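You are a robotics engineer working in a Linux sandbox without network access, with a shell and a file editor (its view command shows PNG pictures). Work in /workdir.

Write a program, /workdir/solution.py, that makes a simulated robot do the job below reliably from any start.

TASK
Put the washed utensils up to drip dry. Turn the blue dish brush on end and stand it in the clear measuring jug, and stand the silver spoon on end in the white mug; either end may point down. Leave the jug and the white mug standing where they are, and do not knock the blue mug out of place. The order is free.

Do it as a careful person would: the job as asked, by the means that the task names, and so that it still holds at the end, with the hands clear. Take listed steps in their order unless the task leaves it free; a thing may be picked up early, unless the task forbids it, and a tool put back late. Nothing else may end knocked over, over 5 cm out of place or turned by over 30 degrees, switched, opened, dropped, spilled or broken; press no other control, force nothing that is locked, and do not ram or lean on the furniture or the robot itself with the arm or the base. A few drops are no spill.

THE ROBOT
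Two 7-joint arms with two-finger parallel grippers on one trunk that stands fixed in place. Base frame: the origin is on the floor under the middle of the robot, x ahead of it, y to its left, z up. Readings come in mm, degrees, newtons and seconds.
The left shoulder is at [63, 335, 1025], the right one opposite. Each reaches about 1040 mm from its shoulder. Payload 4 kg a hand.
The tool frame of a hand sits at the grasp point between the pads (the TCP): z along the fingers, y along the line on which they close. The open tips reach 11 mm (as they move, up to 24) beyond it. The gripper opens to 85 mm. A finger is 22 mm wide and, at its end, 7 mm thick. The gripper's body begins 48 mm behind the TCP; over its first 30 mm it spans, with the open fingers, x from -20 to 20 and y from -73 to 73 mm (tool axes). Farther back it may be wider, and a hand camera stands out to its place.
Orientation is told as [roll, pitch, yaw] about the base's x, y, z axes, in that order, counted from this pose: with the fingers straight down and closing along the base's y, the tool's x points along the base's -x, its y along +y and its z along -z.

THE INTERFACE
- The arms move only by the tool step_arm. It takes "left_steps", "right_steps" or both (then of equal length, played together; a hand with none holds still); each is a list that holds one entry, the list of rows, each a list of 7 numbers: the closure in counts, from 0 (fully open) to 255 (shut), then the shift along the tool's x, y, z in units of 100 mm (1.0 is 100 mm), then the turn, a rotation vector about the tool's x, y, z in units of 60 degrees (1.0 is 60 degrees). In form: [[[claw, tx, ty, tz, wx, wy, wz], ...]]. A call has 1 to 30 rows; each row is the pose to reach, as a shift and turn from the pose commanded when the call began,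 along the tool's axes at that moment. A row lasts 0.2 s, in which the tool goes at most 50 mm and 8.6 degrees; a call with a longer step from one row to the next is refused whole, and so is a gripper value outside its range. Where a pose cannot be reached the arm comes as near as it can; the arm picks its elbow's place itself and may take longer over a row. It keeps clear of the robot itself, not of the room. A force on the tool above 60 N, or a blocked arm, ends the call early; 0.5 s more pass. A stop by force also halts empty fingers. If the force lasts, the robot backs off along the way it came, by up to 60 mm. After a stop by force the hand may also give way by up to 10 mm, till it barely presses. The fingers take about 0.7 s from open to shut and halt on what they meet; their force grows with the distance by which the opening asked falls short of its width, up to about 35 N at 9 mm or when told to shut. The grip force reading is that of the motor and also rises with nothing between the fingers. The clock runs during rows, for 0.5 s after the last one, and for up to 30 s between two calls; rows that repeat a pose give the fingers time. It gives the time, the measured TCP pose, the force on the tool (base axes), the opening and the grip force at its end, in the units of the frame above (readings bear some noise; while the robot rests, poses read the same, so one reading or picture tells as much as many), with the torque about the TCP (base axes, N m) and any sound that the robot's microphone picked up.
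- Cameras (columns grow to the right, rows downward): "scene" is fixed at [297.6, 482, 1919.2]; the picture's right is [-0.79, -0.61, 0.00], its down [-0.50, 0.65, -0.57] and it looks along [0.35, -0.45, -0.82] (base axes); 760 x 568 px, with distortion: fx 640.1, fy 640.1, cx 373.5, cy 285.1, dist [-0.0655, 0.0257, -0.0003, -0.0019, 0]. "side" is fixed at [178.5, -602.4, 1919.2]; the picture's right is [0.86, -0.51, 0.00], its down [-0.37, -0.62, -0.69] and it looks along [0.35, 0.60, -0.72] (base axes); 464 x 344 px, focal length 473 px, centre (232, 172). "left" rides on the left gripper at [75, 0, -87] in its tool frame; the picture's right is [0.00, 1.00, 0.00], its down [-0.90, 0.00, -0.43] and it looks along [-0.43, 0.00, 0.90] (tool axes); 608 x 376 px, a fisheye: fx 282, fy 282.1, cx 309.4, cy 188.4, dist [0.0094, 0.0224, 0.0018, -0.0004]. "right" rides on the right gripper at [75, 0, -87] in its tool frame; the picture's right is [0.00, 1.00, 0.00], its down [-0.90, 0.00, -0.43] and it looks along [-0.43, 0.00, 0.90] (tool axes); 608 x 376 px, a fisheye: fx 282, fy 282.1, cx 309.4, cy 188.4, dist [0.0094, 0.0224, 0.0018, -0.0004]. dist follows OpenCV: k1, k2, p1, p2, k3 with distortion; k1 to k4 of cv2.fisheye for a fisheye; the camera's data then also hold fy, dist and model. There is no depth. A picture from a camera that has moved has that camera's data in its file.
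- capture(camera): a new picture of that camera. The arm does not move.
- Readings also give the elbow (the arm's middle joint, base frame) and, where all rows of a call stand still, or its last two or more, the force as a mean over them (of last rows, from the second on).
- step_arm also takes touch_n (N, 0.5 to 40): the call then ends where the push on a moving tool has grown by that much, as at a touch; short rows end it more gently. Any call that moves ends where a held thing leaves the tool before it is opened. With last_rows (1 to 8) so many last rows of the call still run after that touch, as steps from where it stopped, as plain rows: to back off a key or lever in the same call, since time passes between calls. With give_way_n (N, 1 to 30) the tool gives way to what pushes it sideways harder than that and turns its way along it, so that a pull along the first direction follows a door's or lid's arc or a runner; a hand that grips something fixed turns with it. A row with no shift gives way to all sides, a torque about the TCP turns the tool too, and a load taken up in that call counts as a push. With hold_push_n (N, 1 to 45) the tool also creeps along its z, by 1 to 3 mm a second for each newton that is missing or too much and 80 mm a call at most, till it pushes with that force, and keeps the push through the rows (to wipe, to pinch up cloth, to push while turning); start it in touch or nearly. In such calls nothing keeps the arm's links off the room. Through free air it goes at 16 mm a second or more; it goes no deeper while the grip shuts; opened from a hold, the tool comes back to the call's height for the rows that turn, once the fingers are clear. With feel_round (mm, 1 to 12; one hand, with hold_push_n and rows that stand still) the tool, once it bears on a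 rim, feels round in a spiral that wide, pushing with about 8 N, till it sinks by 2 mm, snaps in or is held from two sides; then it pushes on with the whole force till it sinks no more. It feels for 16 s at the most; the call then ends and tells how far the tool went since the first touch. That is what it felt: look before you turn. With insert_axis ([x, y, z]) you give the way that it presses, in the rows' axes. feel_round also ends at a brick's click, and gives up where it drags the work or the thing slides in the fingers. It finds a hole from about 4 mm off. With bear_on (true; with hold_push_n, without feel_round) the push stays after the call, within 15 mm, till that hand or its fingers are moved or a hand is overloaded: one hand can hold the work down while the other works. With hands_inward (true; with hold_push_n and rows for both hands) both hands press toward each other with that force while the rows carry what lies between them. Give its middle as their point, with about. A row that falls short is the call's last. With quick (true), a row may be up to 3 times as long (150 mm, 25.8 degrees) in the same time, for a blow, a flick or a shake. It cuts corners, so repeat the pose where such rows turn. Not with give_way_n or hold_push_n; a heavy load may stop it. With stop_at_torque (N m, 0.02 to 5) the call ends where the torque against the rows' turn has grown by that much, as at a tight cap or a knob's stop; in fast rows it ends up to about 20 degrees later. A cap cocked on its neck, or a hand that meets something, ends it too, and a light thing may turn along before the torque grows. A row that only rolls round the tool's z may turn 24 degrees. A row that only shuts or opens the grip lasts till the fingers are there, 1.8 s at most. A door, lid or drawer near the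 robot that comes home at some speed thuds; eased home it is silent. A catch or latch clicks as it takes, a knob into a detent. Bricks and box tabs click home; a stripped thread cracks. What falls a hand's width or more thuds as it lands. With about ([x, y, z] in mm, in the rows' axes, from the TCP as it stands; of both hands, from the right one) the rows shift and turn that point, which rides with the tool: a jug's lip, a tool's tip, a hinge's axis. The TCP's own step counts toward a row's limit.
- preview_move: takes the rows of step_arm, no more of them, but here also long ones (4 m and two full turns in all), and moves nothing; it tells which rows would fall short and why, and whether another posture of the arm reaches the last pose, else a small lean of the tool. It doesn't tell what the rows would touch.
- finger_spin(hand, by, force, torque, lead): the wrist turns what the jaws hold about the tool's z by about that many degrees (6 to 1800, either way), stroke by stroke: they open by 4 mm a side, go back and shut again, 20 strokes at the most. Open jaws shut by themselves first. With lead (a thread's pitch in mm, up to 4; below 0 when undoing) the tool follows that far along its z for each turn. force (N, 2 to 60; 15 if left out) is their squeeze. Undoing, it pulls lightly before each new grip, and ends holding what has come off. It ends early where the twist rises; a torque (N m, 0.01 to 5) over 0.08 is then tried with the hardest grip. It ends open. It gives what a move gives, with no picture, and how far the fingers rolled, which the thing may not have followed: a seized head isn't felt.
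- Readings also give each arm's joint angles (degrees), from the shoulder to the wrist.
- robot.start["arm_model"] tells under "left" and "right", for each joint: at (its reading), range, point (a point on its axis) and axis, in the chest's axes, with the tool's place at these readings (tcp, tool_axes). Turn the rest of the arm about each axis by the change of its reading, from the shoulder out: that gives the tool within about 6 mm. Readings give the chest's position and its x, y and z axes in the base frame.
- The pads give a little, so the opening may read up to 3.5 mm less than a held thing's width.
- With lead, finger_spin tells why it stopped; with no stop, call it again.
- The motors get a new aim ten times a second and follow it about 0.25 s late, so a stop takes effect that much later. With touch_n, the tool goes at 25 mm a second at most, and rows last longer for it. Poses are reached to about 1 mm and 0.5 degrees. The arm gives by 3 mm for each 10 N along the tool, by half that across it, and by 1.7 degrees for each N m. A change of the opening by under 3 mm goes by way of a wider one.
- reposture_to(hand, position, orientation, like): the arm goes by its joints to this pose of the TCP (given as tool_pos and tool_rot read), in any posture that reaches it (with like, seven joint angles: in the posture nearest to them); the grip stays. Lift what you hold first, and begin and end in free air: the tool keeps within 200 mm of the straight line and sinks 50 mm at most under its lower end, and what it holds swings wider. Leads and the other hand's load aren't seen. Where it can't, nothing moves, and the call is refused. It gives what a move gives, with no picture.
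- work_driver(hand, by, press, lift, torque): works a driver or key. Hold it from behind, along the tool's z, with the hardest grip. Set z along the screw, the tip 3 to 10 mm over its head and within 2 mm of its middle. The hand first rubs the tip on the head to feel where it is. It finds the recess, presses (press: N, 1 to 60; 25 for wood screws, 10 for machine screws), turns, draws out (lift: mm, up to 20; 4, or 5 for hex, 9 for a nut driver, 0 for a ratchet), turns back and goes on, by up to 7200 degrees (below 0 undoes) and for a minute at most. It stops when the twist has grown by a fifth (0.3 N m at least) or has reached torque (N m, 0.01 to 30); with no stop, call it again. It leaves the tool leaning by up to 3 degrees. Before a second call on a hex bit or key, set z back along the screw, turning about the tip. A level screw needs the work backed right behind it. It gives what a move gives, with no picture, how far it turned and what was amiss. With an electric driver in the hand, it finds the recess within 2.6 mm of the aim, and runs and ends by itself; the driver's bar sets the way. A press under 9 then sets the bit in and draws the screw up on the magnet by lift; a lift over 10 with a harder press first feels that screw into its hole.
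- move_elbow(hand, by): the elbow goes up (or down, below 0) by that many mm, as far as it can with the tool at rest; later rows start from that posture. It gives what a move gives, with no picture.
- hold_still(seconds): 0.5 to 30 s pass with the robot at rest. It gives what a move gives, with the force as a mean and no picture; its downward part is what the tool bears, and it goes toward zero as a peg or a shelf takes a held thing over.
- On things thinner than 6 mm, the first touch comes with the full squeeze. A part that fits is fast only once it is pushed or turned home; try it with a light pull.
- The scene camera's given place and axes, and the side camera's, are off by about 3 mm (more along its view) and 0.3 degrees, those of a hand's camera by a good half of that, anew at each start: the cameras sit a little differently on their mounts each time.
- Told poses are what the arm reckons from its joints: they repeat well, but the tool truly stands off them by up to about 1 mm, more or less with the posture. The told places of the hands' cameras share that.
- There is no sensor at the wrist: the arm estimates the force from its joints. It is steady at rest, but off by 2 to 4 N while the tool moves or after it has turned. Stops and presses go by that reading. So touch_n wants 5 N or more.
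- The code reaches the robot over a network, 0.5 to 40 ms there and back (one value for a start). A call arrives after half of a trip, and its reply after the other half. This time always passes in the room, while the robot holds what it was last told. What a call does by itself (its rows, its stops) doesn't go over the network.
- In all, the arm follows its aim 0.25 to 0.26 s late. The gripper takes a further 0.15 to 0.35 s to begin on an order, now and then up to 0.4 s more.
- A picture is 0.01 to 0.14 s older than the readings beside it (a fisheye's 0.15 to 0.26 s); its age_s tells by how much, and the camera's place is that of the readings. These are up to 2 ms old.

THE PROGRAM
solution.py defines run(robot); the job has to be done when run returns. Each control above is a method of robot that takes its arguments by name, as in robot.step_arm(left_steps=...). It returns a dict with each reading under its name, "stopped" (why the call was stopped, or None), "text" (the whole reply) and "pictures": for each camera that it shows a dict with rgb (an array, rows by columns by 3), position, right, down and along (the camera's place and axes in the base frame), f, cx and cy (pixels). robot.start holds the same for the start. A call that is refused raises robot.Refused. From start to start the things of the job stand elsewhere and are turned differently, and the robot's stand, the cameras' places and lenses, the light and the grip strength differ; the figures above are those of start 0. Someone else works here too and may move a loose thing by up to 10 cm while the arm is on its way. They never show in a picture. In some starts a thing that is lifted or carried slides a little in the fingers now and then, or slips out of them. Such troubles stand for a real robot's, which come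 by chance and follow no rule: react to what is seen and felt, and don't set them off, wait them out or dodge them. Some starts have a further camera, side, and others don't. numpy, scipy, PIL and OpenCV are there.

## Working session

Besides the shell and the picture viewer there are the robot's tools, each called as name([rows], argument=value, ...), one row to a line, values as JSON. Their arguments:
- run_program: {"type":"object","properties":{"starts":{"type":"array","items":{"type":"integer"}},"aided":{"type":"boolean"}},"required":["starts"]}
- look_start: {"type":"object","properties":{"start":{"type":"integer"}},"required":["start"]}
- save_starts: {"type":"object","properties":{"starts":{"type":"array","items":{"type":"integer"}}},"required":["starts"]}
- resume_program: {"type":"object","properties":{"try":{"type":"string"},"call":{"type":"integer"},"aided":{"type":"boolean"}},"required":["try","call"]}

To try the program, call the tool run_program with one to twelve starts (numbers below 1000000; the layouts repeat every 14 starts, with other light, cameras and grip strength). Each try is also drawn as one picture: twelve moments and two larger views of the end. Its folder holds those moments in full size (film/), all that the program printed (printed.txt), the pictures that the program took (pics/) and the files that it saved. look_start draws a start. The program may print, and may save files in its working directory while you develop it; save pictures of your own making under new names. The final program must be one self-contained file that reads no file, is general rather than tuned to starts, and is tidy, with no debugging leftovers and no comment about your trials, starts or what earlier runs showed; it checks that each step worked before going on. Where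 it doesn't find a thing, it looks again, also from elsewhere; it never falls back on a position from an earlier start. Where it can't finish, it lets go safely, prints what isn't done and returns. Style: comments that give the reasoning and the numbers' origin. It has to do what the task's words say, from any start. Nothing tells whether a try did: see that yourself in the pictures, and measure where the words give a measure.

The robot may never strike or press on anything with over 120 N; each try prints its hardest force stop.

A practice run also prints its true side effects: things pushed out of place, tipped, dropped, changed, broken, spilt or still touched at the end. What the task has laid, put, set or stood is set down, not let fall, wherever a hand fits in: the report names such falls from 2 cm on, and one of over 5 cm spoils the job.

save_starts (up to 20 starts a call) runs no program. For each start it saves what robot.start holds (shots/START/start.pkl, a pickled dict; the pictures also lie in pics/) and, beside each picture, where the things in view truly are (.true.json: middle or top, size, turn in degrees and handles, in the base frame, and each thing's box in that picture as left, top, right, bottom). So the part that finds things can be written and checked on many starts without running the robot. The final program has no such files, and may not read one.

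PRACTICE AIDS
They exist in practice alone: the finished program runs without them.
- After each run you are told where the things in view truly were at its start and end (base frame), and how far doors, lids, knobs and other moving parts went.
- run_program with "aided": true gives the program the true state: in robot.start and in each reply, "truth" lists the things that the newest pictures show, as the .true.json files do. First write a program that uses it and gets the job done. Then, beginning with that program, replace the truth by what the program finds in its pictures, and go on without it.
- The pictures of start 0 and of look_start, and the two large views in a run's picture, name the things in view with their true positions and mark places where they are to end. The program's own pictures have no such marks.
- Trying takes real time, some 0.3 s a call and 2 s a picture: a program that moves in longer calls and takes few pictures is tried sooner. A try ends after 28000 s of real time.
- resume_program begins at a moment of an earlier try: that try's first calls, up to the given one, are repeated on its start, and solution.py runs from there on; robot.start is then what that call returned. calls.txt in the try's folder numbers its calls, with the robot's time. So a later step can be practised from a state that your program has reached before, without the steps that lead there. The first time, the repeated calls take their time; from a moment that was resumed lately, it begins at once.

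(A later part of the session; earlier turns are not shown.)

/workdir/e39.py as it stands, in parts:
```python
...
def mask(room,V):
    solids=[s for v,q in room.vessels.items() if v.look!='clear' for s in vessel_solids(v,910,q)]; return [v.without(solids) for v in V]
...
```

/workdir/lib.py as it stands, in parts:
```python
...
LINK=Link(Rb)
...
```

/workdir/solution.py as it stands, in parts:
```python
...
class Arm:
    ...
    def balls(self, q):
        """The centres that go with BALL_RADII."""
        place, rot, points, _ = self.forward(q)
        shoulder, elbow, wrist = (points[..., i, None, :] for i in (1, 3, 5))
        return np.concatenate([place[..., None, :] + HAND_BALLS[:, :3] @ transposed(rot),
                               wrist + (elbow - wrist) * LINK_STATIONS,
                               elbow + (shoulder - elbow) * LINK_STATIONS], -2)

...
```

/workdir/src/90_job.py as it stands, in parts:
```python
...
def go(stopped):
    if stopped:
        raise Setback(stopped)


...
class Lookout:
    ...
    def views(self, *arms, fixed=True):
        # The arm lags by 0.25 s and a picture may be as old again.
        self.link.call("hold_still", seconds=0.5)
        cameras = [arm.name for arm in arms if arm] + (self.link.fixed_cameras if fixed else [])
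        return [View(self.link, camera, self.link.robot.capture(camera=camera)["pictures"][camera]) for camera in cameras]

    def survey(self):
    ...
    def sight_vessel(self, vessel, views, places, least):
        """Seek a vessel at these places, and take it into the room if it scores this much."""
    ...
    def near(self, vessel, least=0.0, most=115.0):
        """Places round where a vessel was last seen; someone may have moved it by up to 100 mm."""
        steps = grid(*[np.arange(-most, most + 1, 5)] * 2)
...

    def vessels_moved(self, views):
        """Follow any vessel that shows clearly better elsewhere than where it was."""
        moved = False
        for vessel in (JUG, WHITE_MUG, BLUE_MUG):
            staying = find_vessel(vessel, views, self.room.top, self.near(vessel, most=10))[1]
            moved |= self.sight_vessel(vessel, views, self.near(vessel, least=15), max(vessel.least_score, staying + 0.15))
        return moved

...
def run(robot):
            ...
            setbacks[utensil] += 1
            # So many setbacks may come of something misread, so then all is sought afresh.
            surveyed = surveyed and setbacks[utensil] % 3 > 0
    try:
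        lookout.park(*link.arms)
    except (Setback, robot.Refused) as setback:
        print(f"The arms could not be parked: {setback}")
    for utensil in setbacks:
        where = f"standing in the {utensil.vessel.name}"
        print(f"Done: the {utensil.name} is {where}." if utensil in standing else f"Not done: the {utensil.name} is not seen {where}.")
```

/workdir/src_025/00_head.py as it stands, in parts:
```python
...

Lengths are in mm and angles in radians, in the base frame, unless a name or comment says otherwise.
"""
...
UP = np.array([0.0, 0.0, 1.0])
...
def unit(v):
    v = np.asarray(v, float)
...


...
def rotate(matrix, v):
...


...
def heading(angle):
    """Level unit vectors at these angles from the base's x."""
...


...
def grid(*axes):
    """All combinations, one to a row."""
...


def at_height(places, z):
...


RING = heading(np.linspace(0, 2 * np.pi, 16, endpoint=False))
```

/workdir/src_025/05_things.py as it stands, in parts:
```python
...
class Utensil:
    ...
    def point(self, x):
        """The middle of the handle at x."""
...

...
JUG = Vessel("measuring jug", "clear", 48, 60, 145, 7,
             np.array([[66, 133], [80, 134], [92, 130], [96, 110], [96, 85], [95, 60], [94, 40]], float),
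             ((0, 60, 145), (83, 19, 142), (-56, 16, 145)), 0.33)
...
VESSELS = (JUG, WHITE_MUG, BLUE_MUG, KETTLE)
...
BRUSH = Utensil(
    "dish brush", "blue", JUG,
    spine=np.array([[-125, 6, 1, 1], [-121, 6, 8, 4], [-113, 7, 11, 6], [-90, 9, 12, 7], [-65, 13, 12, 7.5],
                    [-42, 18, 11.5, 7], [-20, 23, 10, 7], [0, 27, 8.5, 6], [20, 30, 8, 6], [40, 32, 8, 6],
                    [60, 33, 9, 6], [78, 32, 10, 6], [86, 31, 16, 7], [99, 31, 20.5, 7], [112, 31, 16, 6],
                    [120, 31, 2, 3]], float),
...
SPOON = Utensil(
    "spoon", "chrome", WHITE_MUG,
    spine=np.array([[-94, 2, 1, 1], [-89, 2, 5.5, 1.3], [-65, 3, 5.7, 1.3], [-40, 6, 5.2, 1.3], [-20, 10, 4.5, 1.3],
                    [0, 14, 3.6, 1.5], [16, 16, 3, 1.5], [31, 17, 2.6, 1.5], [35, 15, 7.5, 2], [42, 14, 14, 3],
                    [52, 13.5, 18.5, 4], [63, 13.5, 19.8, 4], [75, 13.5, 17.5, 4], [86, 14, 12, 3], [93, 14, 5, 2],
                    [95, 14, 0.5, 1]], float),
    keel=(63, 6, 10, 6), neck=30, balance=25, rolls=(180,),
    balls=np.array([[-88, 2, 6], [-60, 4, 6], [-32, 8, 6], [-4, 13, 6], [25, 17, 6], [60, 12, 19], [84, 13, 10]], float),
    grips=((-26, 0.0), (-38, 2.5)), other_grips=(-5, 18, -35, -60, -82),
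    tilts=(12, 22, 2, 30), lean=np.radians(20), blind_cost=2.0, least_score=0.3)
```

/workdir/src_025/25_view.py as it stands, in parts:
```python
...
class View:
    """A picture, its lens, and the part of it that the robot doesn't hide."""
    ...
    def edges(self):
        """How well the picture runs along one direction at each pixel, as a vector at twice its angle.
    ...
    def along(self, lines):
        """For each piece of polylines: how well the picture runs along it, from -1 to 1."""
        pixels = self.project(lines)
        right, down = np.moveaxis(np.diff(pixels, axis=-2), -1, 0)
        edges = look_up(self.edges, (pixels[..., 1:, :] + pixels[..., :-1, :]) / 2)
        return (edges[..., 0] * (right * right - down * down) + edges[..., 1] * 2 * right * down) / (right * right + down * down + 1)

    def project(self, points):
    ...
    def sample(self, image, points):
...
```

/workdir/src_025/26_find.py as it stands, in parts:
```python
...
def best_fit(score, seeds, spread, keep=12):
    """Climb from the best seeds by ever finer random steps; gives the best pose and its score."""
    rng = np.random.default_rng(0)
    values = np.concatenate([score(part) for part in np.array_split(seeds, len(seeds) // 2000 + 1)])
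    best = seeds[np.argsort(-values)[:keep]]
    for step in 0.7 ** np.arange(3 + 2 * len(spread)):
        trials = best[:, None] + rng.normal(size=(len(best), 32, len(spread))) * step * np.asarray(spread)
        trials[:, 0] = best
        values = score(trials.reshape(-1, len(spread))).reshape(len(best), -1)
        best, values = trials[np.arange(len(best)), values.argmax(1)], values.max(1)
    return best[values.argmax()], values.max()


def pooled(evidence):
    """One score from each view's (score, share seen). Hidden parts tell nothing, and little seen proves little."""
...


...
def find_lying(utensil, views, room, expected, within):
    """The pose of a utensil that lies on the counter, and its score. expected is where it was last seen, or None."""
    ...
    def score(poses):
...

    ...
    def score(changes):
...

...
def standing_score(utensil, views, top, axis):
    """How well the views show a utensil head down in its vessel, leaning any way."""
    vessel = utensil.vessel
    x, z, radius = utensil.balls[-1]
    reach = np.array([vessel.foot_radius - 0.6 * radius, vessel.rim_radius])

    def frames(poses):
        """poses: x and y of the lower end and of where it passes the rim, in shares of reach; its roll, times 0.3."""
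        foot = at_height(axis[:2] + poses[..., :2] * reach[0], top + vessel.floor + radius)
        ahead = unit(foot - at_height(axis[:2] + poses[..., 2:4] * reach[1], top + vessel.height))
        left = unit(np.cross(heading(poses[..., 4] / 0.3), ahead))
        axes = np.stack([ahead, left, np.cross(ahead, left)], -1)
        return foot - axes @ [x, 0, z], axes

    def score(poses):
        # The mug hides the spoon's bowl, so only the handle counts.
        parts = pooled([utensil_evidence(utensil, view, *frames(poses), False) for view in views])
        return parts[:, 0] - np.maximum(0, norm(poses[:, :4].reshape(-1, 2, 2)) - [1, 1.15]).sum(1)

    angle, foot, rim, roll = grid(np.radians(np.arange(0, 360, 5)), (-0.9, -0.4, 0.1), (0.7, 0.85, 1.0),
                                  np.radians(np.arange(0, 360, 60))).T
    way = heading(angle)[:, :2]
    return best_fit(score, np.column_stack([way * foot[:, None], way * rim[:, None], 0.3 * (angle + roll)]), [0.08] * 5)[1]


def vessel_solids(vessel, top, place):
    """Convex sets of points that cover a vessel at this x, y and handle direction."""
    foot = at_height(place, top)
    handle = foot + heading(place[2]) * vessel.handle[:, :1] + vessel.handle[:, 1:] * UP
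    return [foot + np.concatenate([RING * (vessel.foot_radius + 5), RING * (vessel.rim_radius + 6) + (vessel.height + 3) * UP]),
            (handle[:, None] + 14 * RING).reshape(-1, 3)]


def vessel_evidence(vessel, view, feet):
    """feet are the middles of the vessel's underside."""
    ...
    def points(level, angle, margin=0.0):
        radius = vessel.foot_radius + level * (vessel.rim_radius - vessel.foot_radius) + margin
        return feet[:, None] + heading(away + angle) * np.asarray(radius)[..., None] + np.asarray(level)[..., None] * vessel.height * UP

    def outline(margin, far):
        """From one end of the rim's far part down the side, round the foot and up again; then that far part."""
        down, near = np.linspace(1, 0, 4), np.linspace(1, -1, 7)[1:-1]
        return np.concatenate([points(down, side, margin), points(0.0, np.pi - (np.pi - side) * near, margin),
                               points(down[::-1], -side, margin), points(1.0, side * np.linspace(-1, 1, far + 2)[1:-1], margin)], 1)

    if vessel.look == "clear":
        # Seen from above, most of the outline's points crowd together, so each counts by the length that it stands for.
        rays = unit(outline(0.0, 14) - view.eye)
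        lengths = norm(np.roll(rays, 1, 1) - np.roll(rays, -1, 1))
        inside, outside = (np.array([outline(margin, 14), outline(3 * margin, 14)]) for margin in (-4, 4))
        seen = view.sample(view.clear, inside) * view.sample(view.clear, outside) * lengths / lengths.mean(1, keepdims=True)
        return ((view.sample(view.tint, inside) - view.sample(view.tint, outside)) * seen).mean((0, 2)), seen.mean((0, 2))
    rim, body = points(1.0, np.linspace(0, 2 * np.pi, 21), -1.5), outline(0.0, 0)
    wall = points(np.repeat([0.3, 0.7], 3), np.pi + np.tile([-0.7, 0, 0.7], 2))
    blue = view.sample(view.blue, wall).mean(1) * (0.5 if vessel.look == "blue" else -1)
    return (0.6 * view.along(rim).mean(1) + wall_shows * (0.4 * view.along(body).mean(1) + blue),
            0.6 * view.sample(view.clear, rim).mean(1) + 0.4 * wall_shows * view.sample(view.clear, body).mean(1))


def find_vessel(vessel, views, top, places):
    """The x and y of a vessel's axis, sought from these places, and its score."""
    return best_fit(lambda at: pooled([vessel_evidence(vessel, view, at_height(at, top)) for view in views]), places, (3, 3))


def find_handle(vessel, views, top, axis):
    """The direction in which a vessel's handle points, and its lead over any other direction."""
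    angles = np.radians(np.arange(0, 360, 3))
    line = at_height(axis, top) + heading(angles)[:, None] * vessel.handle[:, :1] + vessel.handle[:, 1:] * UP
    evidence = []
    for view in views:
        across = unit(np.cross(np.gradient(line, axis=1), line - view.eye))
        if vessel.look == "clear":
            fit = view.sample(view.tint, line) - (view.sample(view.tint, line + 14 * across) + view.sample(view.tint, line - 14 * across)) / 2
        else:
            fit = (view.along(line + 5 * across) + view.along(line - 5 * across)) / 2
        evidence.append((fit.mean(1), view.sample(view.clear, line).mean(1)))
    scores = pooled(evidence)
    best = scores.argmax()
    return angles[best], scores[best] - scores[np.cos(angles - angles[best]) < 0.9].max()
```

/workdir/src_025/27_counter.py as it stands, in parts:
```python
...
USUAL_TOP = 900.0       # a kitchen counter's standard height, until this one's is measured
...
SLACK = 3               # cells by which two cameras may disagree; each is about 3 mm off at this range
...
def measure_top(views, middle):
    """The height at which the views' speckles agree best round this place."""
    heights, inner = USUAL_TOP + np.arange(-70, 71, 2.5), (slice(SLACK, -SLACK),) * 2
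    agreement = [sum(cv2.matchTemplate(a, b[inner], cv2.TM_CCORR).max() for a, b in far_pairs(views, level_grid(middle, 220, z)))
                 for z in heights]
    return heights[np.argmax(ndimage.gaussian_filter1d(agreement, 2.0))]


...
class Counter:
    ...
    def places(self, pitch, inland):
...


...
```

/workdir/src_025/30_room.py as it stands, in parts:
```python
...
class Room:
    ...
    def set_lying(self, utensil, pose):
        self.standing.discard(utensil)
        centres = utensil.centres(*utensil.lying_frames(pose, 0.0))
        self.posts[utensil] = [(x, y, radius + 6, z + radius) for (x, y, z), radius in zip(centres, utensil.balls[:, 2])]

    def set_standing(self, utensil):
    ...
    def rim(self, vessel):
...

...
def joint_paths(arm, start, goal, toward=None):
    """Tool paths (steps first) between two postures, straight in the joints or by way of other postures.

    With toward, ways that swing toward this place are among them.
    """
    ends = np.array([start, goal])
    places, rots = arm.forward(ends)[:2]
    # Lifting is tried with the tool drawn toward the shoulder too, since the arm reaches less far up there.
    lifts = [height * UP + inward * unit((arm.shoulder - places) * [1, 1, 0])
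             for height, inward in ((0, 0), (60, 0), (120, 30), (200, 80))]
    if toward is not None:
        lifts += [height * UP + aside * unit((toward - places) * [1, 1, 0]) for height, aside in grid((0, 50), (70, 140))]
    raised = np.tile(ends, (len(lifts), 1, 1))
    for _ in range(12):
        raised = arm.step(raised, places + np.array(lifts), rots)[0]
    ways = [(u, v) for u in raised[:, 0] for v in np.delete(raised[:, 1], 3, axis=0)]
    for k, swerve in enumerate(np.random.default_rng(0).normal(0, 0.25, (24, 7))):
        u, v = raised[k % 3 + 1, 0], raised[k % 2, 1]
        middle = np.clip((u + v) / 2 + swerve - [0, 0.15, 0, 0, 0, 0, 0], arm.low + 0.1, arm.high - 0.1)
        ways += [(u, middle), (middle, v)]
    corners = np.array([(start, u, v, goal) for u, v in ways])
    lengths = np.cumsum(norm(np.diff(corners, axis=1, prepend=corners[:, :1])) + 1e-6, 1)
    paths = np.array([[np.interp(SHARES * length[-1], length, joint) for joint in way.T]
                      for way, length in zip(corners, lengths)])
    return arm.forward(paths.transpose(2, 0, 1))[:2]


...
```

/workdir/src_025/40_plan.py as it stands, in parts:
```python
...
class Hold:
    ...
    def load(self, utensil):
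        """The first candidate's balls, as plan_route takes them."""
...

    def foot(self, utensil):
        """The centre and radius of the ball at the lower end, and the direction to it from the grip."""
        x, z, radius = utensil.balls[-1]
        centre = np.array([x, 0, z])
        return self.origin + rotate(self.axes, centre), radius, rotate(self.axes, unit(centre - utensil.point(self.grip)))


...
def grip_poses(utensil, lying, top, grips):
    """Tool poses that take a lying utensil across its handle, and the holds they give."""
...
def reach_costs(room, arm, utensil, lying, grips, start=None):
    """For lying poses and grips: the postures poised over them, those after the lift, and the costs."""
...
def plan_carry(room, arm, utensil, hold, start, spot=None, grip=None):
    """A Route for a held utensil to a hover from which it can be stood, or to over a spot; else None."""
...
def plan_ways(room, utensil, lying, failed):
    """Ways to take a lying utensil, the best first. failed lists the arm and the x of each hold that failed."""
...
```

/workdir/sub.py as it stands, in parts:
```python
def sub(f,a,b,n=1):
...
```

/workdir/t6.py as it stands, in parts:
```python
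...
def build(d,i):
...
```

```bash
cd /workdir && cat > reg.py <<'EOF'
from e39 import *
f='025_start73'; d=pickle.load(open('runs/%s/data.pkl'%f,'rb')); room,L=build(d,7); V=[v for s in d if s['tag']=='survey' for v in views(s)]
print(room.counter.middle.round(3))
for v in VESSELS:
    a,s=find_vessel(v,V,910,room.counter.places(7,-160)); print(v.name,a.round(3),round(s,4),np.round(find_handle(v,V,910,a),4))
for u in (BRUSH,SPOON):
    p,s=find_lying(u,V if u is BRUSH else mask(room,V),room,None,np.inf); print(p.round(3),round(s,4))
    LINK.latest=d[0]['latest']; w=next(plan_ways(room,u,L[u],[])); _,lifted,c=reach_costs(room,w.arm,u,L[u],w.grip); h=grip_poses(u,L[u],910,w.grip)[2]
    print(round(w.cost,4),round(plan_carry(room,w.arm,u,h,lifted[0],w.spot,w.grip).cost,4))
print(round(standing_score(BRUSH,views(d[-1]),910,room.vessels[JUG]),4))
EOF
python3 reg.py > v/r0
cat > ed.py <<'EOF'
from sub import *
sub('05_things.py','''    balls=np.array([[-88, 2, 6], [-60, 4, 6], [-32, 8, 6], [-4, 13, 6], [25, 17, 6], [60, 12, 19], [84, 13, 10]], float),
''','''    balls=np.array([[-88, 2, 6], [-60, 4, 6], [-32, 8, 6], [-4, 13, 6], [25, 17, 6], [60, 12, 19],
                    [84, 13, 10]], float),
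''')
sub('25_view.py','''        return (edges[..., 0] * (right * right - down * down) + edges[..., 1] * 2 * right * down) / (right * right + down * down + 1)
''','''        fit = edges[..., 0] * (right * right - down * down) + edges[..., 1] * 2 * right * down
        return fit / (right * right + down * down + 1)
''')
f='26_find.py'
sub(f,'''        trials = best[:, None] + rng.normal(size=(len(best), 32, len(spread))) * step * np.asarray(spread)
        trials[:, 0] = best
        values = score(trials.reshape(-1, len(spread))).reshape(len(best), -1)
        best, values = trials[np.arange(len(best)), values.argmax(1)], values.max(1)
''','''        nearby = best[:, None] + rng.normal(size=(len(best), 32, len(spread))) * step * np.asarray(spread)
        nearby[:, 0] = best
        values = score(nearby.reshape(-1, len(spread))).reshape(len(best), -1)
        best, values = nearby[np.arange(len(best)), values.argmax(1)], values.max(1)
''')
sub(f,'''    return best_fit(score, np.column_stack([way * foot[:, None], way * rim[:, None], 0.3 * (angle + roll)]), [0.08] * 5)[1]
''','''    seeds = np.column_stack([way * foot[:, None], way * rim[:, None], 0.3 * (angle + roll)])
    return best_fit(score, seeds, [0.08] * 5)[1]
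''')
sub(f,'''    return [foot + np.concatenate([RING * (vessel.foot_radius + 5), RING * (vessel.rim_radius + 6) + (vessel.height + 3) * UP]),
            (handle[:, None] + 14 * RING).reshape(-1, 3)]
''','''    body = np.concatenate([RING * (vessel.foot_radius + 5), RING * (vessel.rim_radius + 6) + (vessel.height + 3) * UP])
    return [foot + body, (handle[:, None] + 14 * RING).reshape(-1, 3)]
''')
sub(f,'''        radius = vessel.foot_radius + level * (vessel.rim_radius - vessel.foot_radius) + margin
        return feet[:, None] + heading(away + angle) * np.asarray(radius)[..., None] + np.asarray(level)[..., None] * vessel.height * UP
''','''        level = np.asarray(level)[..., None]
        radius = vessel.foot_radius + level * (vessel.rim_radius - vessel.foot_radius) + margin
        return feet[:, None] + heading(away + angle) * radius + level * vessel.height * UP
''')
sub(f,'''        down, near = np.linspace(1, 0, 4), np.linspace(1, -1, 7)[1:-1]
        return np.concatenate([points(down, side, margin), points(0.0, np.pi - (np.pi - side) * near, margin),
                               points(down[::-1], -side, margin), points(1.0, side * np.linspace(-1, 1, far + 2)[1:-1], margin)], 1)
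''','''        down, near, behind = np.linspace(1, 0, 4), np.linspace(1, -1, 7)[1:-1], np.linspace(-1, 1, far + 2)[1:-1]
        return np.concatenate([points(down, side, margin), points(0.0, np.pi - (np.pi - side) * near, margin),
                               points(down[::-1], -side, margin), points(1.0, side * behind, margin)], 1)
''')
sub(f,'''        inside, outside = (np.array([outline(margin, 14), outline(3 * margin, 14)]) for margin in (-4, 4))
        seen = view.sample(view.clear, inside) * view.sample(view.clear, outside) * lengths / lengths.mean(1, keepdims=True)
        return ((view.sample(view.tint, inside) - view.sample(view.tint, outside)) * seen).mean((0, 2)), seen.mean((0, 2))
''','''        lengths /= lengths.mean(1, keepdims=True)
        inside, outside = (np.array([outline(margin, 14), outline(3 * margin, 14)]) for margin in (-4, 4))
        seen = view.sample(view.clear, inside) * view.sample(view.clear, outside) * lengths
        fit = view.sample(view.tint, inside) - view.sample(view.tint, outside)
        return (fit * seen).mean((0, 2)), seen.mean((0, 2))
''')
sub(f,'''    return best_fit(lambda at: pooled([vessel_evidence(vessel, view, at_height(at, top)) for view in views]), places, (3, 3))
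''','''    def score(axes):
        return pooled([vessel_evidence(vessel, view, at_height(axes, top)) for view in views])

    return best_fit(score, places, (3, 3))
''')
sub(f,'''            fit = view.sample(view.tint, line) - (view.sample(view.tint, line + 14 * across) + view.sample(view.tint, line - 14 * across)) / 2
''','''            beside = view.sample(view.tint, np.array([line + 14 * across, line - 14 * across]))
            fit = view.sample(view.tint, line) - beside.mean(0)
''')
sub('27_counter.py','''    heights, inner = USUAL_TOP + np.arange(-70, 71, 2.5), (slice(SLACK, -SLACK),) * 2
    agreement = [sum(cv2.matchTemplate(a, b[inner], cv2.TM_CCORR).max() for a, b in far_pairs(views, level_grid(middle, 220, z)))
                 for z in heights]
''','''    heights = USUAL_TOP + np.arange(-70, 71, 2.5)
    agreement = [sum(cv2.matchTemplate(a, b[SLACK:-SLACK, SLACK:-SLACK], cv2.TM_CCORR).max()
                     for a, b in far_pairs(views, level_grid(middle, 220, z))) for z in heights]
''')
f='30_room.py'
sub(f,'''        self.posts[utensil] = [(x, y, radius + 6, z + radius) for (x, y, z), radius in zip(centres, utensil.balls[:, 2])]
''','''        radii = utensil.balls[:, 2]
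        self.posts[utensil] = [(x, y, radius + 6, z + radius) for (x, y, z), radius in zip(centres, radii)]
''')
sub(f,'''        lifts += [height * UP + aside * unit((toward - places) * [1, 1, 0]) for height, aside in grid((0, 50), (70, 140))]
''','''        lifts += [height * UP + aside * unit((toward - places) * [1, 1, 0])
                  for height, aside in grid((0, 50), (70, 140))]
''')
sub('40_plan.py','''        return self.origin + rotate(self.axes, centre), radius, rotate(self.axes, unit(centre - utensil.point(self.grip)))
''','''        down = unit(centre - utensil.point(self.grip))
        return self.origin + rotate(self.axes, centre), radius, rotate(self.axes, down)
''')
f='90_job.py'
sub(f,'''        return [View(self.link, camera, self.link.robot.capture(camera=camera)["pictures"][camera]) for camera in cameras]
''','''        return [View(self.link, name, self.link.robot.capture(camera=name)["pictures"][name]) for name in cameras]
''')
sub(f,'''            moved |= self.sight_vessel(vessel, views, self.near(vessel, least=15), max(vessel.least_score, staying + 0.15))
''','''            to_beat = max(vessel.least_score, staying + 0.15)
            moved |= self.sight_vessel(vessel, views, self.near(vessel, least=15), to_beat)
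''')
sub(f,'''        where = f"standing in the {utensil.vessel.name}"
        print(f"Done: the {utensil.name} is {where}." if utensil in standing else f"Not done: the {utensil.name} is not seen {where}.")
''','''        if utensil in standing:
            print(f"Done: the {utensil.name} stands in the {utensil.vessel.name}.")
        else:
            print(f"Not done: the {utensil.name} is not seen standing in the {utensil.vessel.name}.")
''')
open('src/40_plan.py','a').write('\n\n')
sub('00_head.py','''Lengths are in mm and angles''','''The hands' cameras survey the counter, and the known shapes of the things are fitted to their pictures. Each
utensil is then looked at closely, gripped across its handle, turned head down over its vessel, lowered till it
touches the bottom, leant toward the rim and let go. Every step is checked by touch or sight; after a setback
(a slip, a thing moved) the utensil is sought again and the errand begins anew.

Lengths are in mm and angles''')
EOF
python3 ed.py && sh mk.sh final && python3 lint.py && python3 reg.py > v/r1; diff v/r0 v/r1 && cat v/r1; head -12 solution.py; tail -15 solution.py
```

```text
1754 solution.py
1755 lines; max 120
[735.649 -44.944 910.   ]
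measuring jug [ 945.318 -155.021] 0.5847 [5.1313 0.1996]
white mug [524.724 152.761] 0.7422 [4.4506 0.2087]
blue mug [542.681 300.086] 1.0889 [0.1571 0.4415]
kettle [892.402 197.059] 0.6355 [4.66   0.4701]
[ 616.309 -114.829    4.715    0.   ] 0.8714
3.3733 7.3476
[ 543.96  -236.176    1.537    0.   ] 0.4303
3.5883 9.6927
0.8671
"""Stand the dish brush in the measuring jug and the spoon in the white mug.

The hands' cameras survey the counter, and the known shapes of the things are fitted to their pictures. Each
utensil is then looked at closely, gripped across its handle, turned head down over its vessel, lowered till it
touches the bottom, leant toward the rim and let go. Every step is checked by touch or sight; after a setback
(a slip, a thing moved) the utensil is sought again and the errand begins anew.

Lengths are in mm and angles in radians, in the base frame, unless a name or comment says otherwise.
"""
from copy import copy
from dataclasses import dataclass
from functools import cached_property
                standing = [other for other in standing if lookout.stands(other)] + [utensil]
        except (Setback, robot.Refused) as setback:
            print(f"Setback: {setback}")
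            setbacks[utensil] += 1
            # So many setbacks may come of something misread, so then all is sought afresh.
            surveyed = surveyed and setbacks[utensil] % 3 > 0
    try:
        lookout.park(*link.arms)
    except (Setback, robot.Refused) as setback:
        print(f"The arms could not be parked: {setback}")
    for utensil in setbacks:
        if utensil in standing:
            print(f"Done: the {utensil.name} stands in the {utensil.vessel.name}.")
        else:
            print(f"Not done: the {utensil.name} is not seen standing in the {utensil.vessel.name}.")
```

run_program(starts=[200,201,202,203,204,205,206,207,208,209,210,211])

```text
start 200: the program ran to its end; ended at 354 s after 174 calls; force stops 0; side effects: none; picture: runs/026_start200/film.png
truly, at the start (base frame, mm): dish brush middle [662.0, -77.0, 930.0], turned -93.0 degrees; measuring jug middle [859.0, -78.0, 982.0], turned 160.0 degrees; spoon middle [548.0, -177.0, 919.0], turned 98.0 degrees; mug middle [552.0, 60.0, 957.0], turned -60.0 degrees; mug middle [612.0, 283.0, 957.0], turned -107.0 degrees
truly, at the end (base frame, mm): dish brush middle [901.0, -54.0, 1035.0], turned -123.0 degrees; measuring jug middle [859.0, -78.0, 982.0], turned 160.0 degrees; spoon middle [569.0, 69.0, 993.0], turned 160.0 degrees; mug middle [552.0, 60.0, 957.0], turned -60.0 degrees; mug middle [612.0, 283.0, 957.0], turned -107.0 degrees
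truly, parts that move: kettle lid turns from 0 (shut) to 82 (open) degrees: -0 at the start, -0 to -0 on the way, -0 at the end; kettle switch turns from 0 (shut) to 14 (open) degrees: 0 at the start, 0 to 0 on the way, 0 at the end; top sink unit drawer slides from 0 (shut) to 475 (open) mm: 0 at the start, 0 to 0 on the way, 0 at the end; second sink unit drawer slides from 0 (shut) to 475 (open) mm: 0 at the start, 0 to 0 on the way, 0 at the end; tap spout turns from 0 (shut) to 60 (open) degrees: 0 at the start, 0 to 0 on the way, 0 at the end
Setback: the dish brush is no longer where it was
Done: the dish brush stands in the measuring jug.
Done: the spoon stands in the white mug.

start 201: the program ran to its end; ended at 267 s after 123 calls; force stops 0; side effects: none; picture: runs/026_start201/film.png
truly, at the start (base frame, mm): dish brush middle [646.0, -9.0, 930.0], turned 91.0 degrees; measuring jug middle [805.0, -11.0, 982.0], turned 75.0 degrees; spoon middle [539.0, -107.0, 919.0], turned 77.0 degrees; mug middle [520.0, 81.0, 957.0], turned 160.0 degrees; mug middle [562.0, 345.0, 957.0], turned 4.0 degrees
truly, at the end (base frame, mm): dish brush middle [837.0, 79.0, 1035.0], turned -123.0 degrees; measuring jug middle [818.0, 62.0, 982.0], turned 74.0 degrees; spoon middle [541.0, 102.0, 993.0], turned -96.0 degrees; mug middle [520.0, 81.0, 957.0], turned 160.0 degrees; mug middle [562.0, 345.0, 957.0], turned 4.0 degrees
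truly, parts that move: kettle lid turns from 0 (shut) to 82 (open) degrees: -0 at the start, -0 to -0 on the way, -0 at the end; kettle switch turns from 0 (shut) to 14 (open) degrees: 0 at the start, 0 to 0 on the way, 0 at the end; top sink unit drawer slides from 0 (shut) to 475 (open) mm: 0 at the start, 0 to 0 on the way, 0 at the end; second sink unit drawer slides from 0 (shut) to 475 (open) mm: 0 at the start, 0 to 0 on the way, 0 at the end
Done: the dish brush stands in the measuring jug.
Done: the spoon stands in the white mug.

start 202: the program ran to its end; ended at 397 s after 200 calls; force stops 0; side effects: none; picture: runs/026_start202/film.png
truly, at the start (base frame, mm): dish brush middle [680.0, -39.0, 930.0], turned -90.0 degrees; measuring jug middle [861.0, -175.0, 982.0], turned -106.0 degrees; spoon middle [528.0, -68.0, 919.0], turned 111.0 degrees; mug middle [546.0, 128.0, 957.0], turned 168.0 degrees; mug middle [581.0, 265.0, 957.0], turned -46.0 degrees
truly, at the end (base frame, mm): dish brush middle [898.0, -139.0, 1035.0], turned -147.0 degrees; measuring jug middle [861.0, -175.0, 982.0], turned -106.0 degrees; spoon middle [591.0, 119.0, 994.0], turned 154.0 degrees; mug middle [546.0, 128.0, 957.0], turned 168.0 degrees; mug middle [581.0, 265.0, 957.0], turned -46.0 degrees
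truly, parts that move: kettle lid turns from 0 (shut) to 82 (open) degrees: -0 at the start, -0 to -0 on the way, -0 at the end; kettle switch turns from 0 (shut) to 14 (open) degrees: 0 at the start, 0 to 0 on the way, 0 at the end; tap spout turns from 0 (shut) to 60 (open) degrees: 0 at the start, 0 to 0 on the way, 0 at the end; top sink unit drawer slides from 0 (shut) to 475 (open) mm: 0 at the start, 0 to 0 on the way, 0 at the end; second sink unit drawer slides from 0 (shut) to 475 (open) mm: 0 at the start, 0 to 0 on the way, 0 at the end
Setback: the dish brush is no longer where it was
Setback: the spoon slipped out of the fingers
Done: the dish brush stands in the measuring jug.
Done: the spoon stands in the white mug.

start 203: the program ran to its end; ended at 1149 s after 536 calls; force stops 0; side effects: none; picture: runs/026_start203/film.png
truly, at the start (base frame, mm): dish brush middle [641.0, -120.0, 930.0], turned -90.0 degrees; measuring jug middle [983.0, -173.0, 982.0], turned -72.0 degrees; spoon middle [516.0, -198.0, 919.0], turned 85.0 degrees; mug middle [558.0, 133.0, 957.0], turned 27.0 degrees; mug middle [580.0, 257.0, 957.0], turned -9.0 degrees
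truly, at the end (base frame, mm): dish brush middle [640.0, -115.0, 930.0], turned -89.0 degrees; measuring jug middle [931.0, -177.0, 982.0], turned -76.0 degrees; spoon middle [516.0, -198.0, 919.0], turned 85.0 degrees; mug middle [558.0, 133.0, 957.0], turned 27.0 degrees; mug middle [580.0, 257.0, 957.0], turned -9.0 degrees; kettle switch middle [794.0, 142.0, 948.0], turned to 0.0 degrees (shut 0.0, open 14.0); top sink unit drawer middle [718.0, 87.0, 779.0], slid to 0.0 (shut 0.0, open 475.0); kettle middle [890.0, 166.0, 1024.0], turned -90.0 degrees; kettle lid middle [891.0, 194.0, 1125.0], turned to -0.0 degrees (shut 0.0, open 82.0); kettle base middle [890.0, 198.0, 921.0], turned -90.0 degrees; second sink unit drawer middle [718.0, 87.0, 635.0], slid to 0.0 (shut 0.0, open 475.0); kettle base cord middle [1049.0, 53.0, 937.0]; kettle base plug middle [1085.0, -30.0, 1080.0], turned -90.0 degrees
truly, parts that move: kettle lid turns from 0 (shut) to 82 (open) degrees: -0 at the start, -0 to -0 on the way, -0 at the end; kettle switch turns from 0 (shut) to 14 (open) degrees: 0 at the start, 0 to 0 on the way, 0 at the end; tap spout turns from 0 (shut) to 60 (open) degrees: 0 at the start, 0 to 0 on the way, 0 at the end; top sink unit drawer slides from 0 (shut) to 475 (open) mm: 0 at the start, 0 to 0 on the way, 0 at the end; second sink unit drawer slides from 0 (shut) to 475 (open) mm: 0 at the start, 0 to 0 on the way, 0 at the end
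Setback: the dish brush slipped out of the fingers
Setback: neither arm has a clear way to the dish brush
Setback: neither arm has a clear way to the dish brush
Setback: the spoon is seen neither on the counter nor in the white mug
Setback: neither arm has a clear way to the spoon
Setback: the spoon is seen neither on the counter nor in the white mug
Setback: neither arm has a clear way to the dish brush
Setback: neither arm has a clear way to the dish brush
Setback: neither arm has a clear way to the dish brush
Setback: neither arm has a clear way to the spoon
Setback: neither arm has a clear way to the spoon
Setback: neither arm has a clear way to the spoon
Setback: neither arm has a clear way to the dish brush
Setback: neither arm has a clear way to the dish brush
Setback: neither arm has a clear way to the dish brush
Setback: the spoon is seen neither on the counter nor in the white mug
Setback: the spoon is seen neither on the counter nor in the white mug
Setback: the spoon is seen neither on the counter nor in the white mug
Setback: neither arm has a clear way to the dish brush
Setback: neither arm has a clear way to the dish brush
Not done: the dish brush is not seen standing in the measuring jug.
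Not done: the spoon is not seen standing in the white mug.

start 204: the program ran to its end; ended at 338 s after 160 calls; force stops 0; side effects: none; picture: runs/026_start204/film.png
truly, at the start (base frame, mm): dish brush middle [754.0, -107.0, 930.0], turned -13.0 degrees; measuring jug middle [835.0, 29.0, 982.0], turned 180.0 degrees; spoon middle [534.0, -125.0, 919.0], turned -124.0 degrees; mug middle [517.0, 179.0, 957.0], turned -72.0 degrees; mug middle [567.0, 360.0, 957.0], turned 4.0 degrees
truly, at the end (base frame, mm): dish brush middle [885.0, 46.0, 1034.0], turned -155.0 degrees; measuring jug middle [836.0, 29.0, 982.0], turned 180.0 degrees; spoon middle [527.0, 174.0, 993.0], turned 124.0 degrees; mug middle [517.0, 179.0, 957.0], turned -72.0 degrees; mug middle [567.0, 360.0, 957.0], turned 4.0 degrees
truly, parts that move: kettle lid turns from 0 (shut) to 82 (open) degrees: -0 at the start, -0 to -0 on the way, -0 at the end; kettle switch turns from 0 (shut) to 14 (open) degrees: 0 at the start, 0 to 0 on the way, 0 at the end; top sink unit drawer slides from 0 (shut) to 475 (open) mm: 0 at the start, 0 to 0 on the way, 0 at the end; second sink unit drawer slides from 0 (shut) to 475 (open) mm: 0 at the start, 0 to 0 on the way, 0 at the end
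Setback: the dish brush slipped out of the fingers
Done: the dish brush stands in the measuring jug.
Done: the spoon stands in the white mug.

start 205: the program ran to its end; ended at 252 s after 133 calls; force stops 0; side effects: none; picture: runs/026_start205/film.png
truly, at the start (base frame, mm): dish brush middle [567.0, 377.0, 930.0], turned 177.0 degrees; measuring jug middle [695.0, 723.0, 982.0], turned 171.0 degrees; spoon middle [635.0, 202.0, 919.0], turned 12.0 degrees; mug middle [456.0, 256.0, 957.0], turned 69.0 degrees; mug middle [308.0, 318.0, 957.0], turned 153.0 degrees; kettle lid middle [355.0, 591.0, 1125.0], turned to -0.0 degrees (shut 0.0, open 82.0); kettle switch middle [407.0, 493.0, 948.0], turned to 0.0 degrees (shut 0.0, open 14.0); kettle middle [383.0, 590.0, 1024.0], turned 0.0 degrees; kettle base middle [352.0, 590.0, 921.0], turned 0.0 degrees
truly, at the end (base frame, mm): dish brush middle [716.0, 747.0, 1037.0], turned -101.0 degrees; measuring jug middle [695.0, 723.0, 982.0], turned 171.0 degrees; spoon middle [447.0, 266.0, 993.0], turned -86.0 degrees; mug middle [456.0, 256.0, 957.0], turned 69.0 degrees; mug middle [308.0, 318.0, 957.0], turned 153.0 degrees; kettle lid middle [355.0, 591.0, 1125.0], turned to -0.0 degrees (shut 0.0, open 82.0); kettle middle [383.0, 590.0, 1024.0], turned 0.0 degrees; kettle switch middle [407.0, 493.0, 948.0], turned to 0.0 degrees (shut 0.0, open 14.0); kettle base middle [352.0, 590.0, 921.0], turned 0.0 degrees
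truly, parts that move: kettle lid turns from 0 (shut) to 82 (open) degrees: -0 at the start, -0 to -0 on the way, -0 at the end; kettle switch turns from 0 (shut) to 14 (open) degrees: 0 at the start, 0 to 0 on the way, 0 at the end; tap spout turns from 0 (shut) to 60 (open) degrees: 0 at the start, 0 to 0 on the way, 0 at the end; top sink unit drawer slides from 0 (shut) to 475 (open) mm: 0 at the start, 0 to 0 on the way, 0 at the end; second sink unit drawer slides from 0 (shut) to 475 (open) mm: 0 at the start, 0 to 0 on the way, 0 at the end; tap lever turns from 0 (shut) to 40 (open) degrees: -0 at the start, -0 to -0 on the way, -0 at the end
Done: the dish brush stands in the measuring jug.
Done: the spoon stands in the white mug.

start 206: the program ran to its end; ended at 443 s after 211 calls; force stops 0; side effects: none; picture: runs/026_start206/film.png
truly, at the start (base frame, mm): dish brush middle [612.0, -20.0, 930.0], turned -90.0 degrees; measuring jug middle [957.0, -76.0, 982.0], turned 148.0 degrees; spoon middle [519.0, -42.0, 919.0], turned 113.0 degrees; mug middle [541.0, 220.0, 957.0], turned 18.0 degrees; mug middle [535.0, 389.0, 957.0], turned -167.0 degrees
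truly, at the end (base frame, mm): dish brush middle [1010.0, -77.0, 1036.0], turned -170.0 degrees; measuring jug middle [957.0, -76.0, 982.0], turned 148.0 degrees; spoon middle [551.0, 217.0, 993.0], turned -179.0 degrees; mug middle [541.0, 220.0, 957.0], turned 18.0 degrees; mug middle [535.0, 389.0, 957.0], turned -167.0 degrees
truly, parts that move: kettle lid turns from 0 (shut) to 82 (open) degrees: -0 at the start, -0 to -0 on the way, -0 at the end; kettle switch turns from 0 (shut) to 14 (open) degrees: 0 at the start, 0 to 0 on the way, 0 at the end; tap spout turns from 0 (shut) to 60 (open) degrees: 0 at the start, 0 to 0 on the way, 0 at the end; top sink unit drawer slides from 0 (shut) to 475 (open) mm: 0 at the start, 0 to 0 on the way, 0 at the end; second sink unit drawer slides from 0 (shut) to 475 (open) mm: 0 at the start, 0 to 0 on the way, 0 at the end; tap lever turns from 0 (shut) to 40 (open) degrees: -0 at the start, -0 to -0 on the way, -0 at the end
Setback: the dish brush slipped out of the fingers
Setback: the dish brush slipped out of the fingers
Done: the dish brush stands in the measuring jug.
Done: the spoon stands in the white mug.

start 207: the program ran to its end; ended at 327 s after 162 calls; force stops 0; side effects: none; picture: runs/026_start207/film.png
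truly, at the start (base frame, mm): dish brush middle [680.0, -28.0, 930.0], turned -90.0 degrees; measuring jug middle [793.0, -76.0, 982.0], turned 96.0 degrees; spoon middle [609.0, -129.0, 919.0], turned -83.0 degrees; mug middle [537.0, 153.0, 957.0], turned -72.0 degrees; mug middle [614.0, 313.0, 957.0], turned 130.0 degrees
truly, at the end (base frame, mm): dish brush middle [832.0, -102.0, 1035.0], turned 163.0 degrees; measuring jug middle [794.0, -76.0, 982.0], turned 96.0 degrees; spoon middle [534.0, 196.0, 992.0], turned -97.0 degrees; mug middle [537.0, 153.0, 957.0], turned -71.0 degrees; mug middle [614.0, 313.0, 957.0], turned 130.0 degrees
truly, parts that move: kettle lid turns from 0 (shut) to 82 (open) degrees: -0 at the start, -0 to -0 on the way, -0 at the end; kettle switch turns from 0 (shut) to 14 (open) degrees: 0 at the start, 0 to 0 on the way, 0 at the end; tap spout turns from 0 (shut) to 60 (open) degrees: 0 at the start, 0 to 0 on the way, 0 at the end; top sink unit drawer slides from 0 (shut) to 475 (open) mm: 0 at the start, 0 to 0 on the way, 0 at the end; second sink unit drawer slides from 0 (shut) to 475 (open) mm: 0 at the start, 0 to 0 on the way, 0 at the end
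Setback: the spoon slipped out of the fingers
Done: the dish brush stands in the measuring jug.
Done: the spoon stands in the white mug.

start 208: the program ran to its end; ended at 314 s after 153 calls; force stops 0; side effects: none; picture: runs/026_start208/film.png
truly, at the start (base frame, mm): dish brush middle [686.0, -133.0, 931.0], turned 112.0 degrees; measuring jug middle [891.0, -164.0, 982.0], turned -17.0 degrees; spoon middle [535.0, -92.0, 919.0], turned -108.0 degrees; mug middle [543.0, 110.0, 957.0], turned -60.0 degrees; mug middle [618.0, 315.0, 957.0], turned 150.0 degrees
truly, at the end (base frame, mm): dish brush middle [913.0, -151.0, 1034.0], turned -173.0 degrees; measuring jug middle [891.0, -164.0, 982.0], turned -17.0 degrees; spoon middle [533.0, 153.0, 992.0], turned -87.0 degrees; mug middle [543.0, 110.0, 957.0], turned -60.0 degrees; mug middle [618.0, 315.0, 957.0], turned 150.0 degrees
truly, parts that move: kettle lid turns from 0 (shut) to 82 (open) degrees: -0 at the start, -0 to -0 on the way, -0 at the end; kettle switch turns from 0 (shut) to 14 (open) degrees: 0 at the start, 0 to 0 on the way, 0 at the end; tap spout turns from 0 (shut) to 60 (open) degrees: 0 at the start, 0 to 0 on the way, 0 at the end; top sink unit drawer slides from 0 (shut) to 475 (open) mm: 0 at the start, 0 to 0 on the way, 0 at the end; tap lever turns from 0 (shut) to 40 (open) degrees: -0 at the start, -0 to -0 on the way, -0 at the end; second sink unit drawer slides from 0 (shut) to 475 (open) mm: 0 at the start, 0 to 0 on the way, 0 at the end
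Setback: the spoon is no longer where it was
Done: the dish brush stands in the measuring jug.
Done: the spoon stands in the white mug.

start 209: the program ran to its end; ended at 1066 s after 515 calls; force stops 0; side effects: none; picture: runs/026_start209/film.png
truly, at the start (base frame, mm): dish brush middle [680.0, 22.0, 930.0], turned -90.0 degrees; measuring jug middle [932.0, -105.0, 982.0], turned -154.0 degrees; spoon middle [544.0, -34.0, 919.0], turned 69.0 degrees; mug middle [581.0, 186.0, 957.0], turned -175.0 degrees; mug middle [627.0, 393.0, 957.0], turned -70.0 degrees
truly, at the end (base frame, mm): dish brush middle [693.0, -23.0, 930.0], turned 30.0 degrees; measuring jug middle [932.0, -105.0, 982.0], turned -154.0 degrees; spoon middle [544.0, -34.0, 919.0], turned 69.0 degrees; mug middle [581.0, 186.0, 957.0], turned -175.0 degrees; mug middle [627.0, 393.0, 957.0], turned -70.0 degrees
truly, parts that move: kettle lid turns from 0 (shut) to 82 (open) degrees: -0 at the start, -0 to -0 on the way, -0 at the end; kettle switch turns from 0 (shut) to 14 (open) degrees: 0 at the start, 0 to 0 on the way, 0 at the end; tap spout turns from 0 (shut) to 60 (open) degrees: 0 at the start, 0 to 0 on the way, 0 at the end; top sink unit drawer slides from 0 (shut) to 475 (open) mm: 0 at the start, 0 to 0 on the way, 0 at the end; second sink unit drawer slides from 0 (shut) to 475 (open) mm: 0 at the start, 0 to 0 on the way, 0 at the end
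Not done: the dish brush is not seen standing in the measuring jug.
Not done: the spoon is not seen standing in the white mug.

start 210: the program ran to its end; ended at 554 s after 275 calls; force stops 0; side effects: none; picture: runs/026_start210/film.png
truly, at the start (base frame, mm): dish brush middle [774.0, -145.0, 930.0], turned -151.0 degrees; measuring jug middle [835.0, 17.0, 982.0], turned 180.0 degrees; spoon middle [516.0, -35.0, 919.0], turned -66.0 degrees; mug middle [590.0, 177.0, 957.0], turned -60.0 degrees; mug middle [614.0, 316.0, 957.0], turned -18.0 degrees
truly, at the end (base frame, mm): dish brush middle [897.0, 18.0, 1034.0], turned 177.0 degrees; measuring jug middle [836.0, 17.0, 982.0], turned 180.0 degrees; spoon middle [600.0, 212.0, 993.0], turned -134.0 degrees; mug middle [590.0, 177.0, 957.0], turned -60.0 degrees; mug middle [614.0, 316.0, 957.0], turned -18.0 degrees
truly, parts that move: kettle lid turns from 0 (shut) to 82 (open) degrees: -0 at the start, -0 to -0 on the way, -0 at the end; kettle switch turns from 0 (shut) to 14 (open) degrees: 0 at the start, 0 to 0 on the way, 0 at the end; top sink unit drawer slides from 0 (shut) to 475 (open) mm: 0 at the start, 0 to 0 on the way, 0 at the end; tap spout turns from 0 (shut) to 60 (open) degrees: 0 at the start, 0 to 0 on the way, 0 at the end; second sink unit drawer slides from 0 (shut) to 475 (open) mm: 0 at the start, 0 to 0 on the way, 0 at the end
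Setback: the dish brush slipped out of the fingers
Setback: the dish brush slipped out of the fingers
Setback: the dish brush slipped out of the fingers
Done: the dish brush stands in the measuring jug.
Done: the spoon stands in the white mug.

start 211: the program ran to its end; ended at 241 s after 117 calls; force stops 0; side effects: none; picture: runs/026_start211/film.png
truly, at the start (base frame, mm): dish brush middle [639.0, -120.0, 930.0], turned -90.0 degrees; measuring jug middle [808.0, -64.0, 982.0], turned -28.0 degrees; spoon middle [544.0, -182.0, 919.0], turned 69.0 degrees; mug middle [523.0, 36.0, 957.0], turned -69.0 degrees; mug middle [595.0, 183.0, 957.0], turned 9.0 degrees
truly, at the end (base frame, mm): dish brush middle [831.0, -44.0, 1035.0], turned -153.0 degrees; measuring jug middle [808.0, -64.0, 982.0], turned -28.0 degrees; spoon middle [522.0, 79.0, 993.0], turned -97.0 degrees; mug middle [523.0, 36.0, 957.0], turned -69.0 degrees; mug middle [595.0, 183.0, 957.0], turned 9.0 degrees
truly, parts that move: kettle lid turns from 0 (shut) to 82 (open) degrees: -0 at the start, -0 to -0 on the way, -0 at the end; kettle switch turns from 0 (shut) to 14 (open) degrees: 0 at the start, 0 to 0 on the way, 0 at the end; top sink unit drawer slides from 0 (shut) to 475 (open) mm: 0 at the start, 0 to 0 on the way, 0 at the end; second sink unit drawer slides from 0 (shut) to 475 (open) mm: 0 at the start, 0 to 0 on the way, 0 at the end
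Done: the dish brush stands in the measuring jug.
Done: the spoon stands in the white mug.
```

```bash
cd /workdir && cp solution.py sol_026.py && cp -r src src_026 && ls runs/026_start203 && ls runs/026_start203/pics | wc -l && ls runs/026_start203/pics | head -70 | tr '\n' ' '; head -c 2500 runs/026_start203/calls.txt; cat runs/026_start203/pics/$(ls runs/026_start203/pics | grep json | sed -n 6p) | head -c 900
```

```text
calls.txt
film
film.png
pics
printed.txt
solution.py
618
000_left.json 000_left.png 000_right.json 000_right.png 000_scene.json 000_scene.png 000_side.json 000_side.png 008_left.json 008_left.png 009_right.json 009_right.png 013_left.json 013_left.png 016_left.json 016_left.png 021_right.json 021_right.png 025_right.json 025_right.png 033_right.json 033_right.png 038_left.json 038_left.png 039_right.json 039_right.png 040_scene.json 040_scene.png 041_side.json 041_side.png 047_right.json 047_right.png 048_scene.json 048_scene.png 049_side.json 049_side.png 064_scene.json 064_scene.png 065_side.json 065_side.png 067_left.json 067_left.png 068_right.json 068_right.png 069_scene.json 069_scene.png 070_side.json 070_side.png 073_scene.json 073_scene.png 074_side.json 074_side.png 076_left.json 076_left.png 077_right.json 077_right.png 078_scene.json 078_scene.png 079_side.json 079_side.png 082_left.json 082_left.png 083_right.json 083_right.png 086_left.json 086_left.png 090_left.json 090_left.png 097_left.json 097_left.png 1 3.4 s step_arm
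2 6.3 s step_arm
3 9.5 s step_arm
4 12.4 s step_arm
5 13.4 s hold_still
6 13.4 s capture
7 13.5 s capture
8 17.6 s step_arm
9 18.6 s hold_still
10 18.6 s capture
11 20.6 s step_arm
12 21.6 s hold_still
13 21.6 s capture
14 25.6 s step_arm
15 28.7 s step_arm
16 29.7 s hold_still
17 29.7 s capture
18 31.7 s step_arm
19 32.7 s hold_still
20 32.7 s capture
21 35.6 s step_arm
22 59.9 s step_arm
23 61.9 s step_arm
24 66.1 s step_arm
25 67.1 s hold_still
26 67.1 s capture
27 71.5 s step_arm
28 74.8 s step_arm
29 75.8 s hold_still
30 75.8 s capture
31 75.9 s capture
32 75.9 s capture
33 75.9 s capture
34 87.4 s step_arm
35 93.0 s step_arm
36 94.0 s hold_still
37 94.0 s capture
38 94.0 s capture
39 94.0 s capture
40 101.4 s step_arm
41 105.7 s step_arm
42 106.8 s step_arm
43 107.5 s step_arm
44 108.8 s step_arm
45 109.9 s step_arm
46 112.6 s step_arm
47 114.1 s step_arm
48 115.2 s step_arm
49 120.8 s hold_still
50 120.8 s capture
51 120.8 s capture
52 125.4 s hold_still
53 125.4 s capture
54 125.4 s capture
55 125.4 s capture
56 125.5 s capture
57 144.1 s hold_still
58 144.1 s capture
59 144.2 s capture
60 149.4 s hold_still
61 149.4 s capture
62 149.4 s capture
63 149.4 s capture
64 149.5 s capture
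65 165.8 s hold_still
66 165.8 s capture
67 165.8 s capture
68 169.6 s step_arm
69 170.6 s hold_still
70 170.6 s capture
71 173.9 s step_arm
72 174.9 s hold_still
73 174.9 s capture
74 176.9 s step_arm
75 193.3 s step_arm
76 194.2 s step_arm
77 197.5 s step_arm
78 198.5 s hold_still
79 198.5 s capture
80 202.6 s step_arm
81 206.3 s hold_still
82 206.4 s capture
83 206.4 s capture
84 206.4 s capture
85 206.4 s capture
86 215.1 s hold_still
87 215.1 s capture
88 215.1 s capture
89 215.2 s capture
90 215.2 s capture
91 225.0 s hold_still
92 225.0 s capture
93 225.1 s capture
94 225.1 s capture
95 225.1 s capture
96 235.5 s hold_still
97 235.5 s capture
98 235.5 s capture
99 235.5 s capture
100 235.6 s capture
101 245.1 s hold_still
102 245.1 s capture
103 245.1 s capture
104 245.1 s capture
105 245.2 s capture
106 254.4 s step_arm
107 255.4 s hold_still
108 255.4 s capture
109 255.4 s capture
110 255.4 s capture
111 257.9 s step_arm
112 260.5 s step_arm
113 261.5 s hold_still
114 261.5 s capture
115 265.4 s step_arm
116 268.6 s step_arm
117 269.6 s hold_still
118 269.6 s capture
119 274.2 s step_arm
120 277.4 s step_arm
121 278.4 s hold_still
122 278.4 s capture
123 282.4 s step_arm
124 286.1 s step_arm
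125 287.1 s hold_still
126 287.1 s capture
127 291.4 {"position": [394.7, -378.9, 1424.6], "right": [0.1695, -0.9288, -0.3295], "down": [-0.9621, -0.0833, -0.2599], "along": [0.2139, 0.361, -0.9077], "f": 282.0, "cx": 309.4, "cy": 188.4, "fy": 282.1, "dist": [0.0094, 0.0224, 0.0018, -0.0004], "model": "fisheye", "age_s": 0.226}
```

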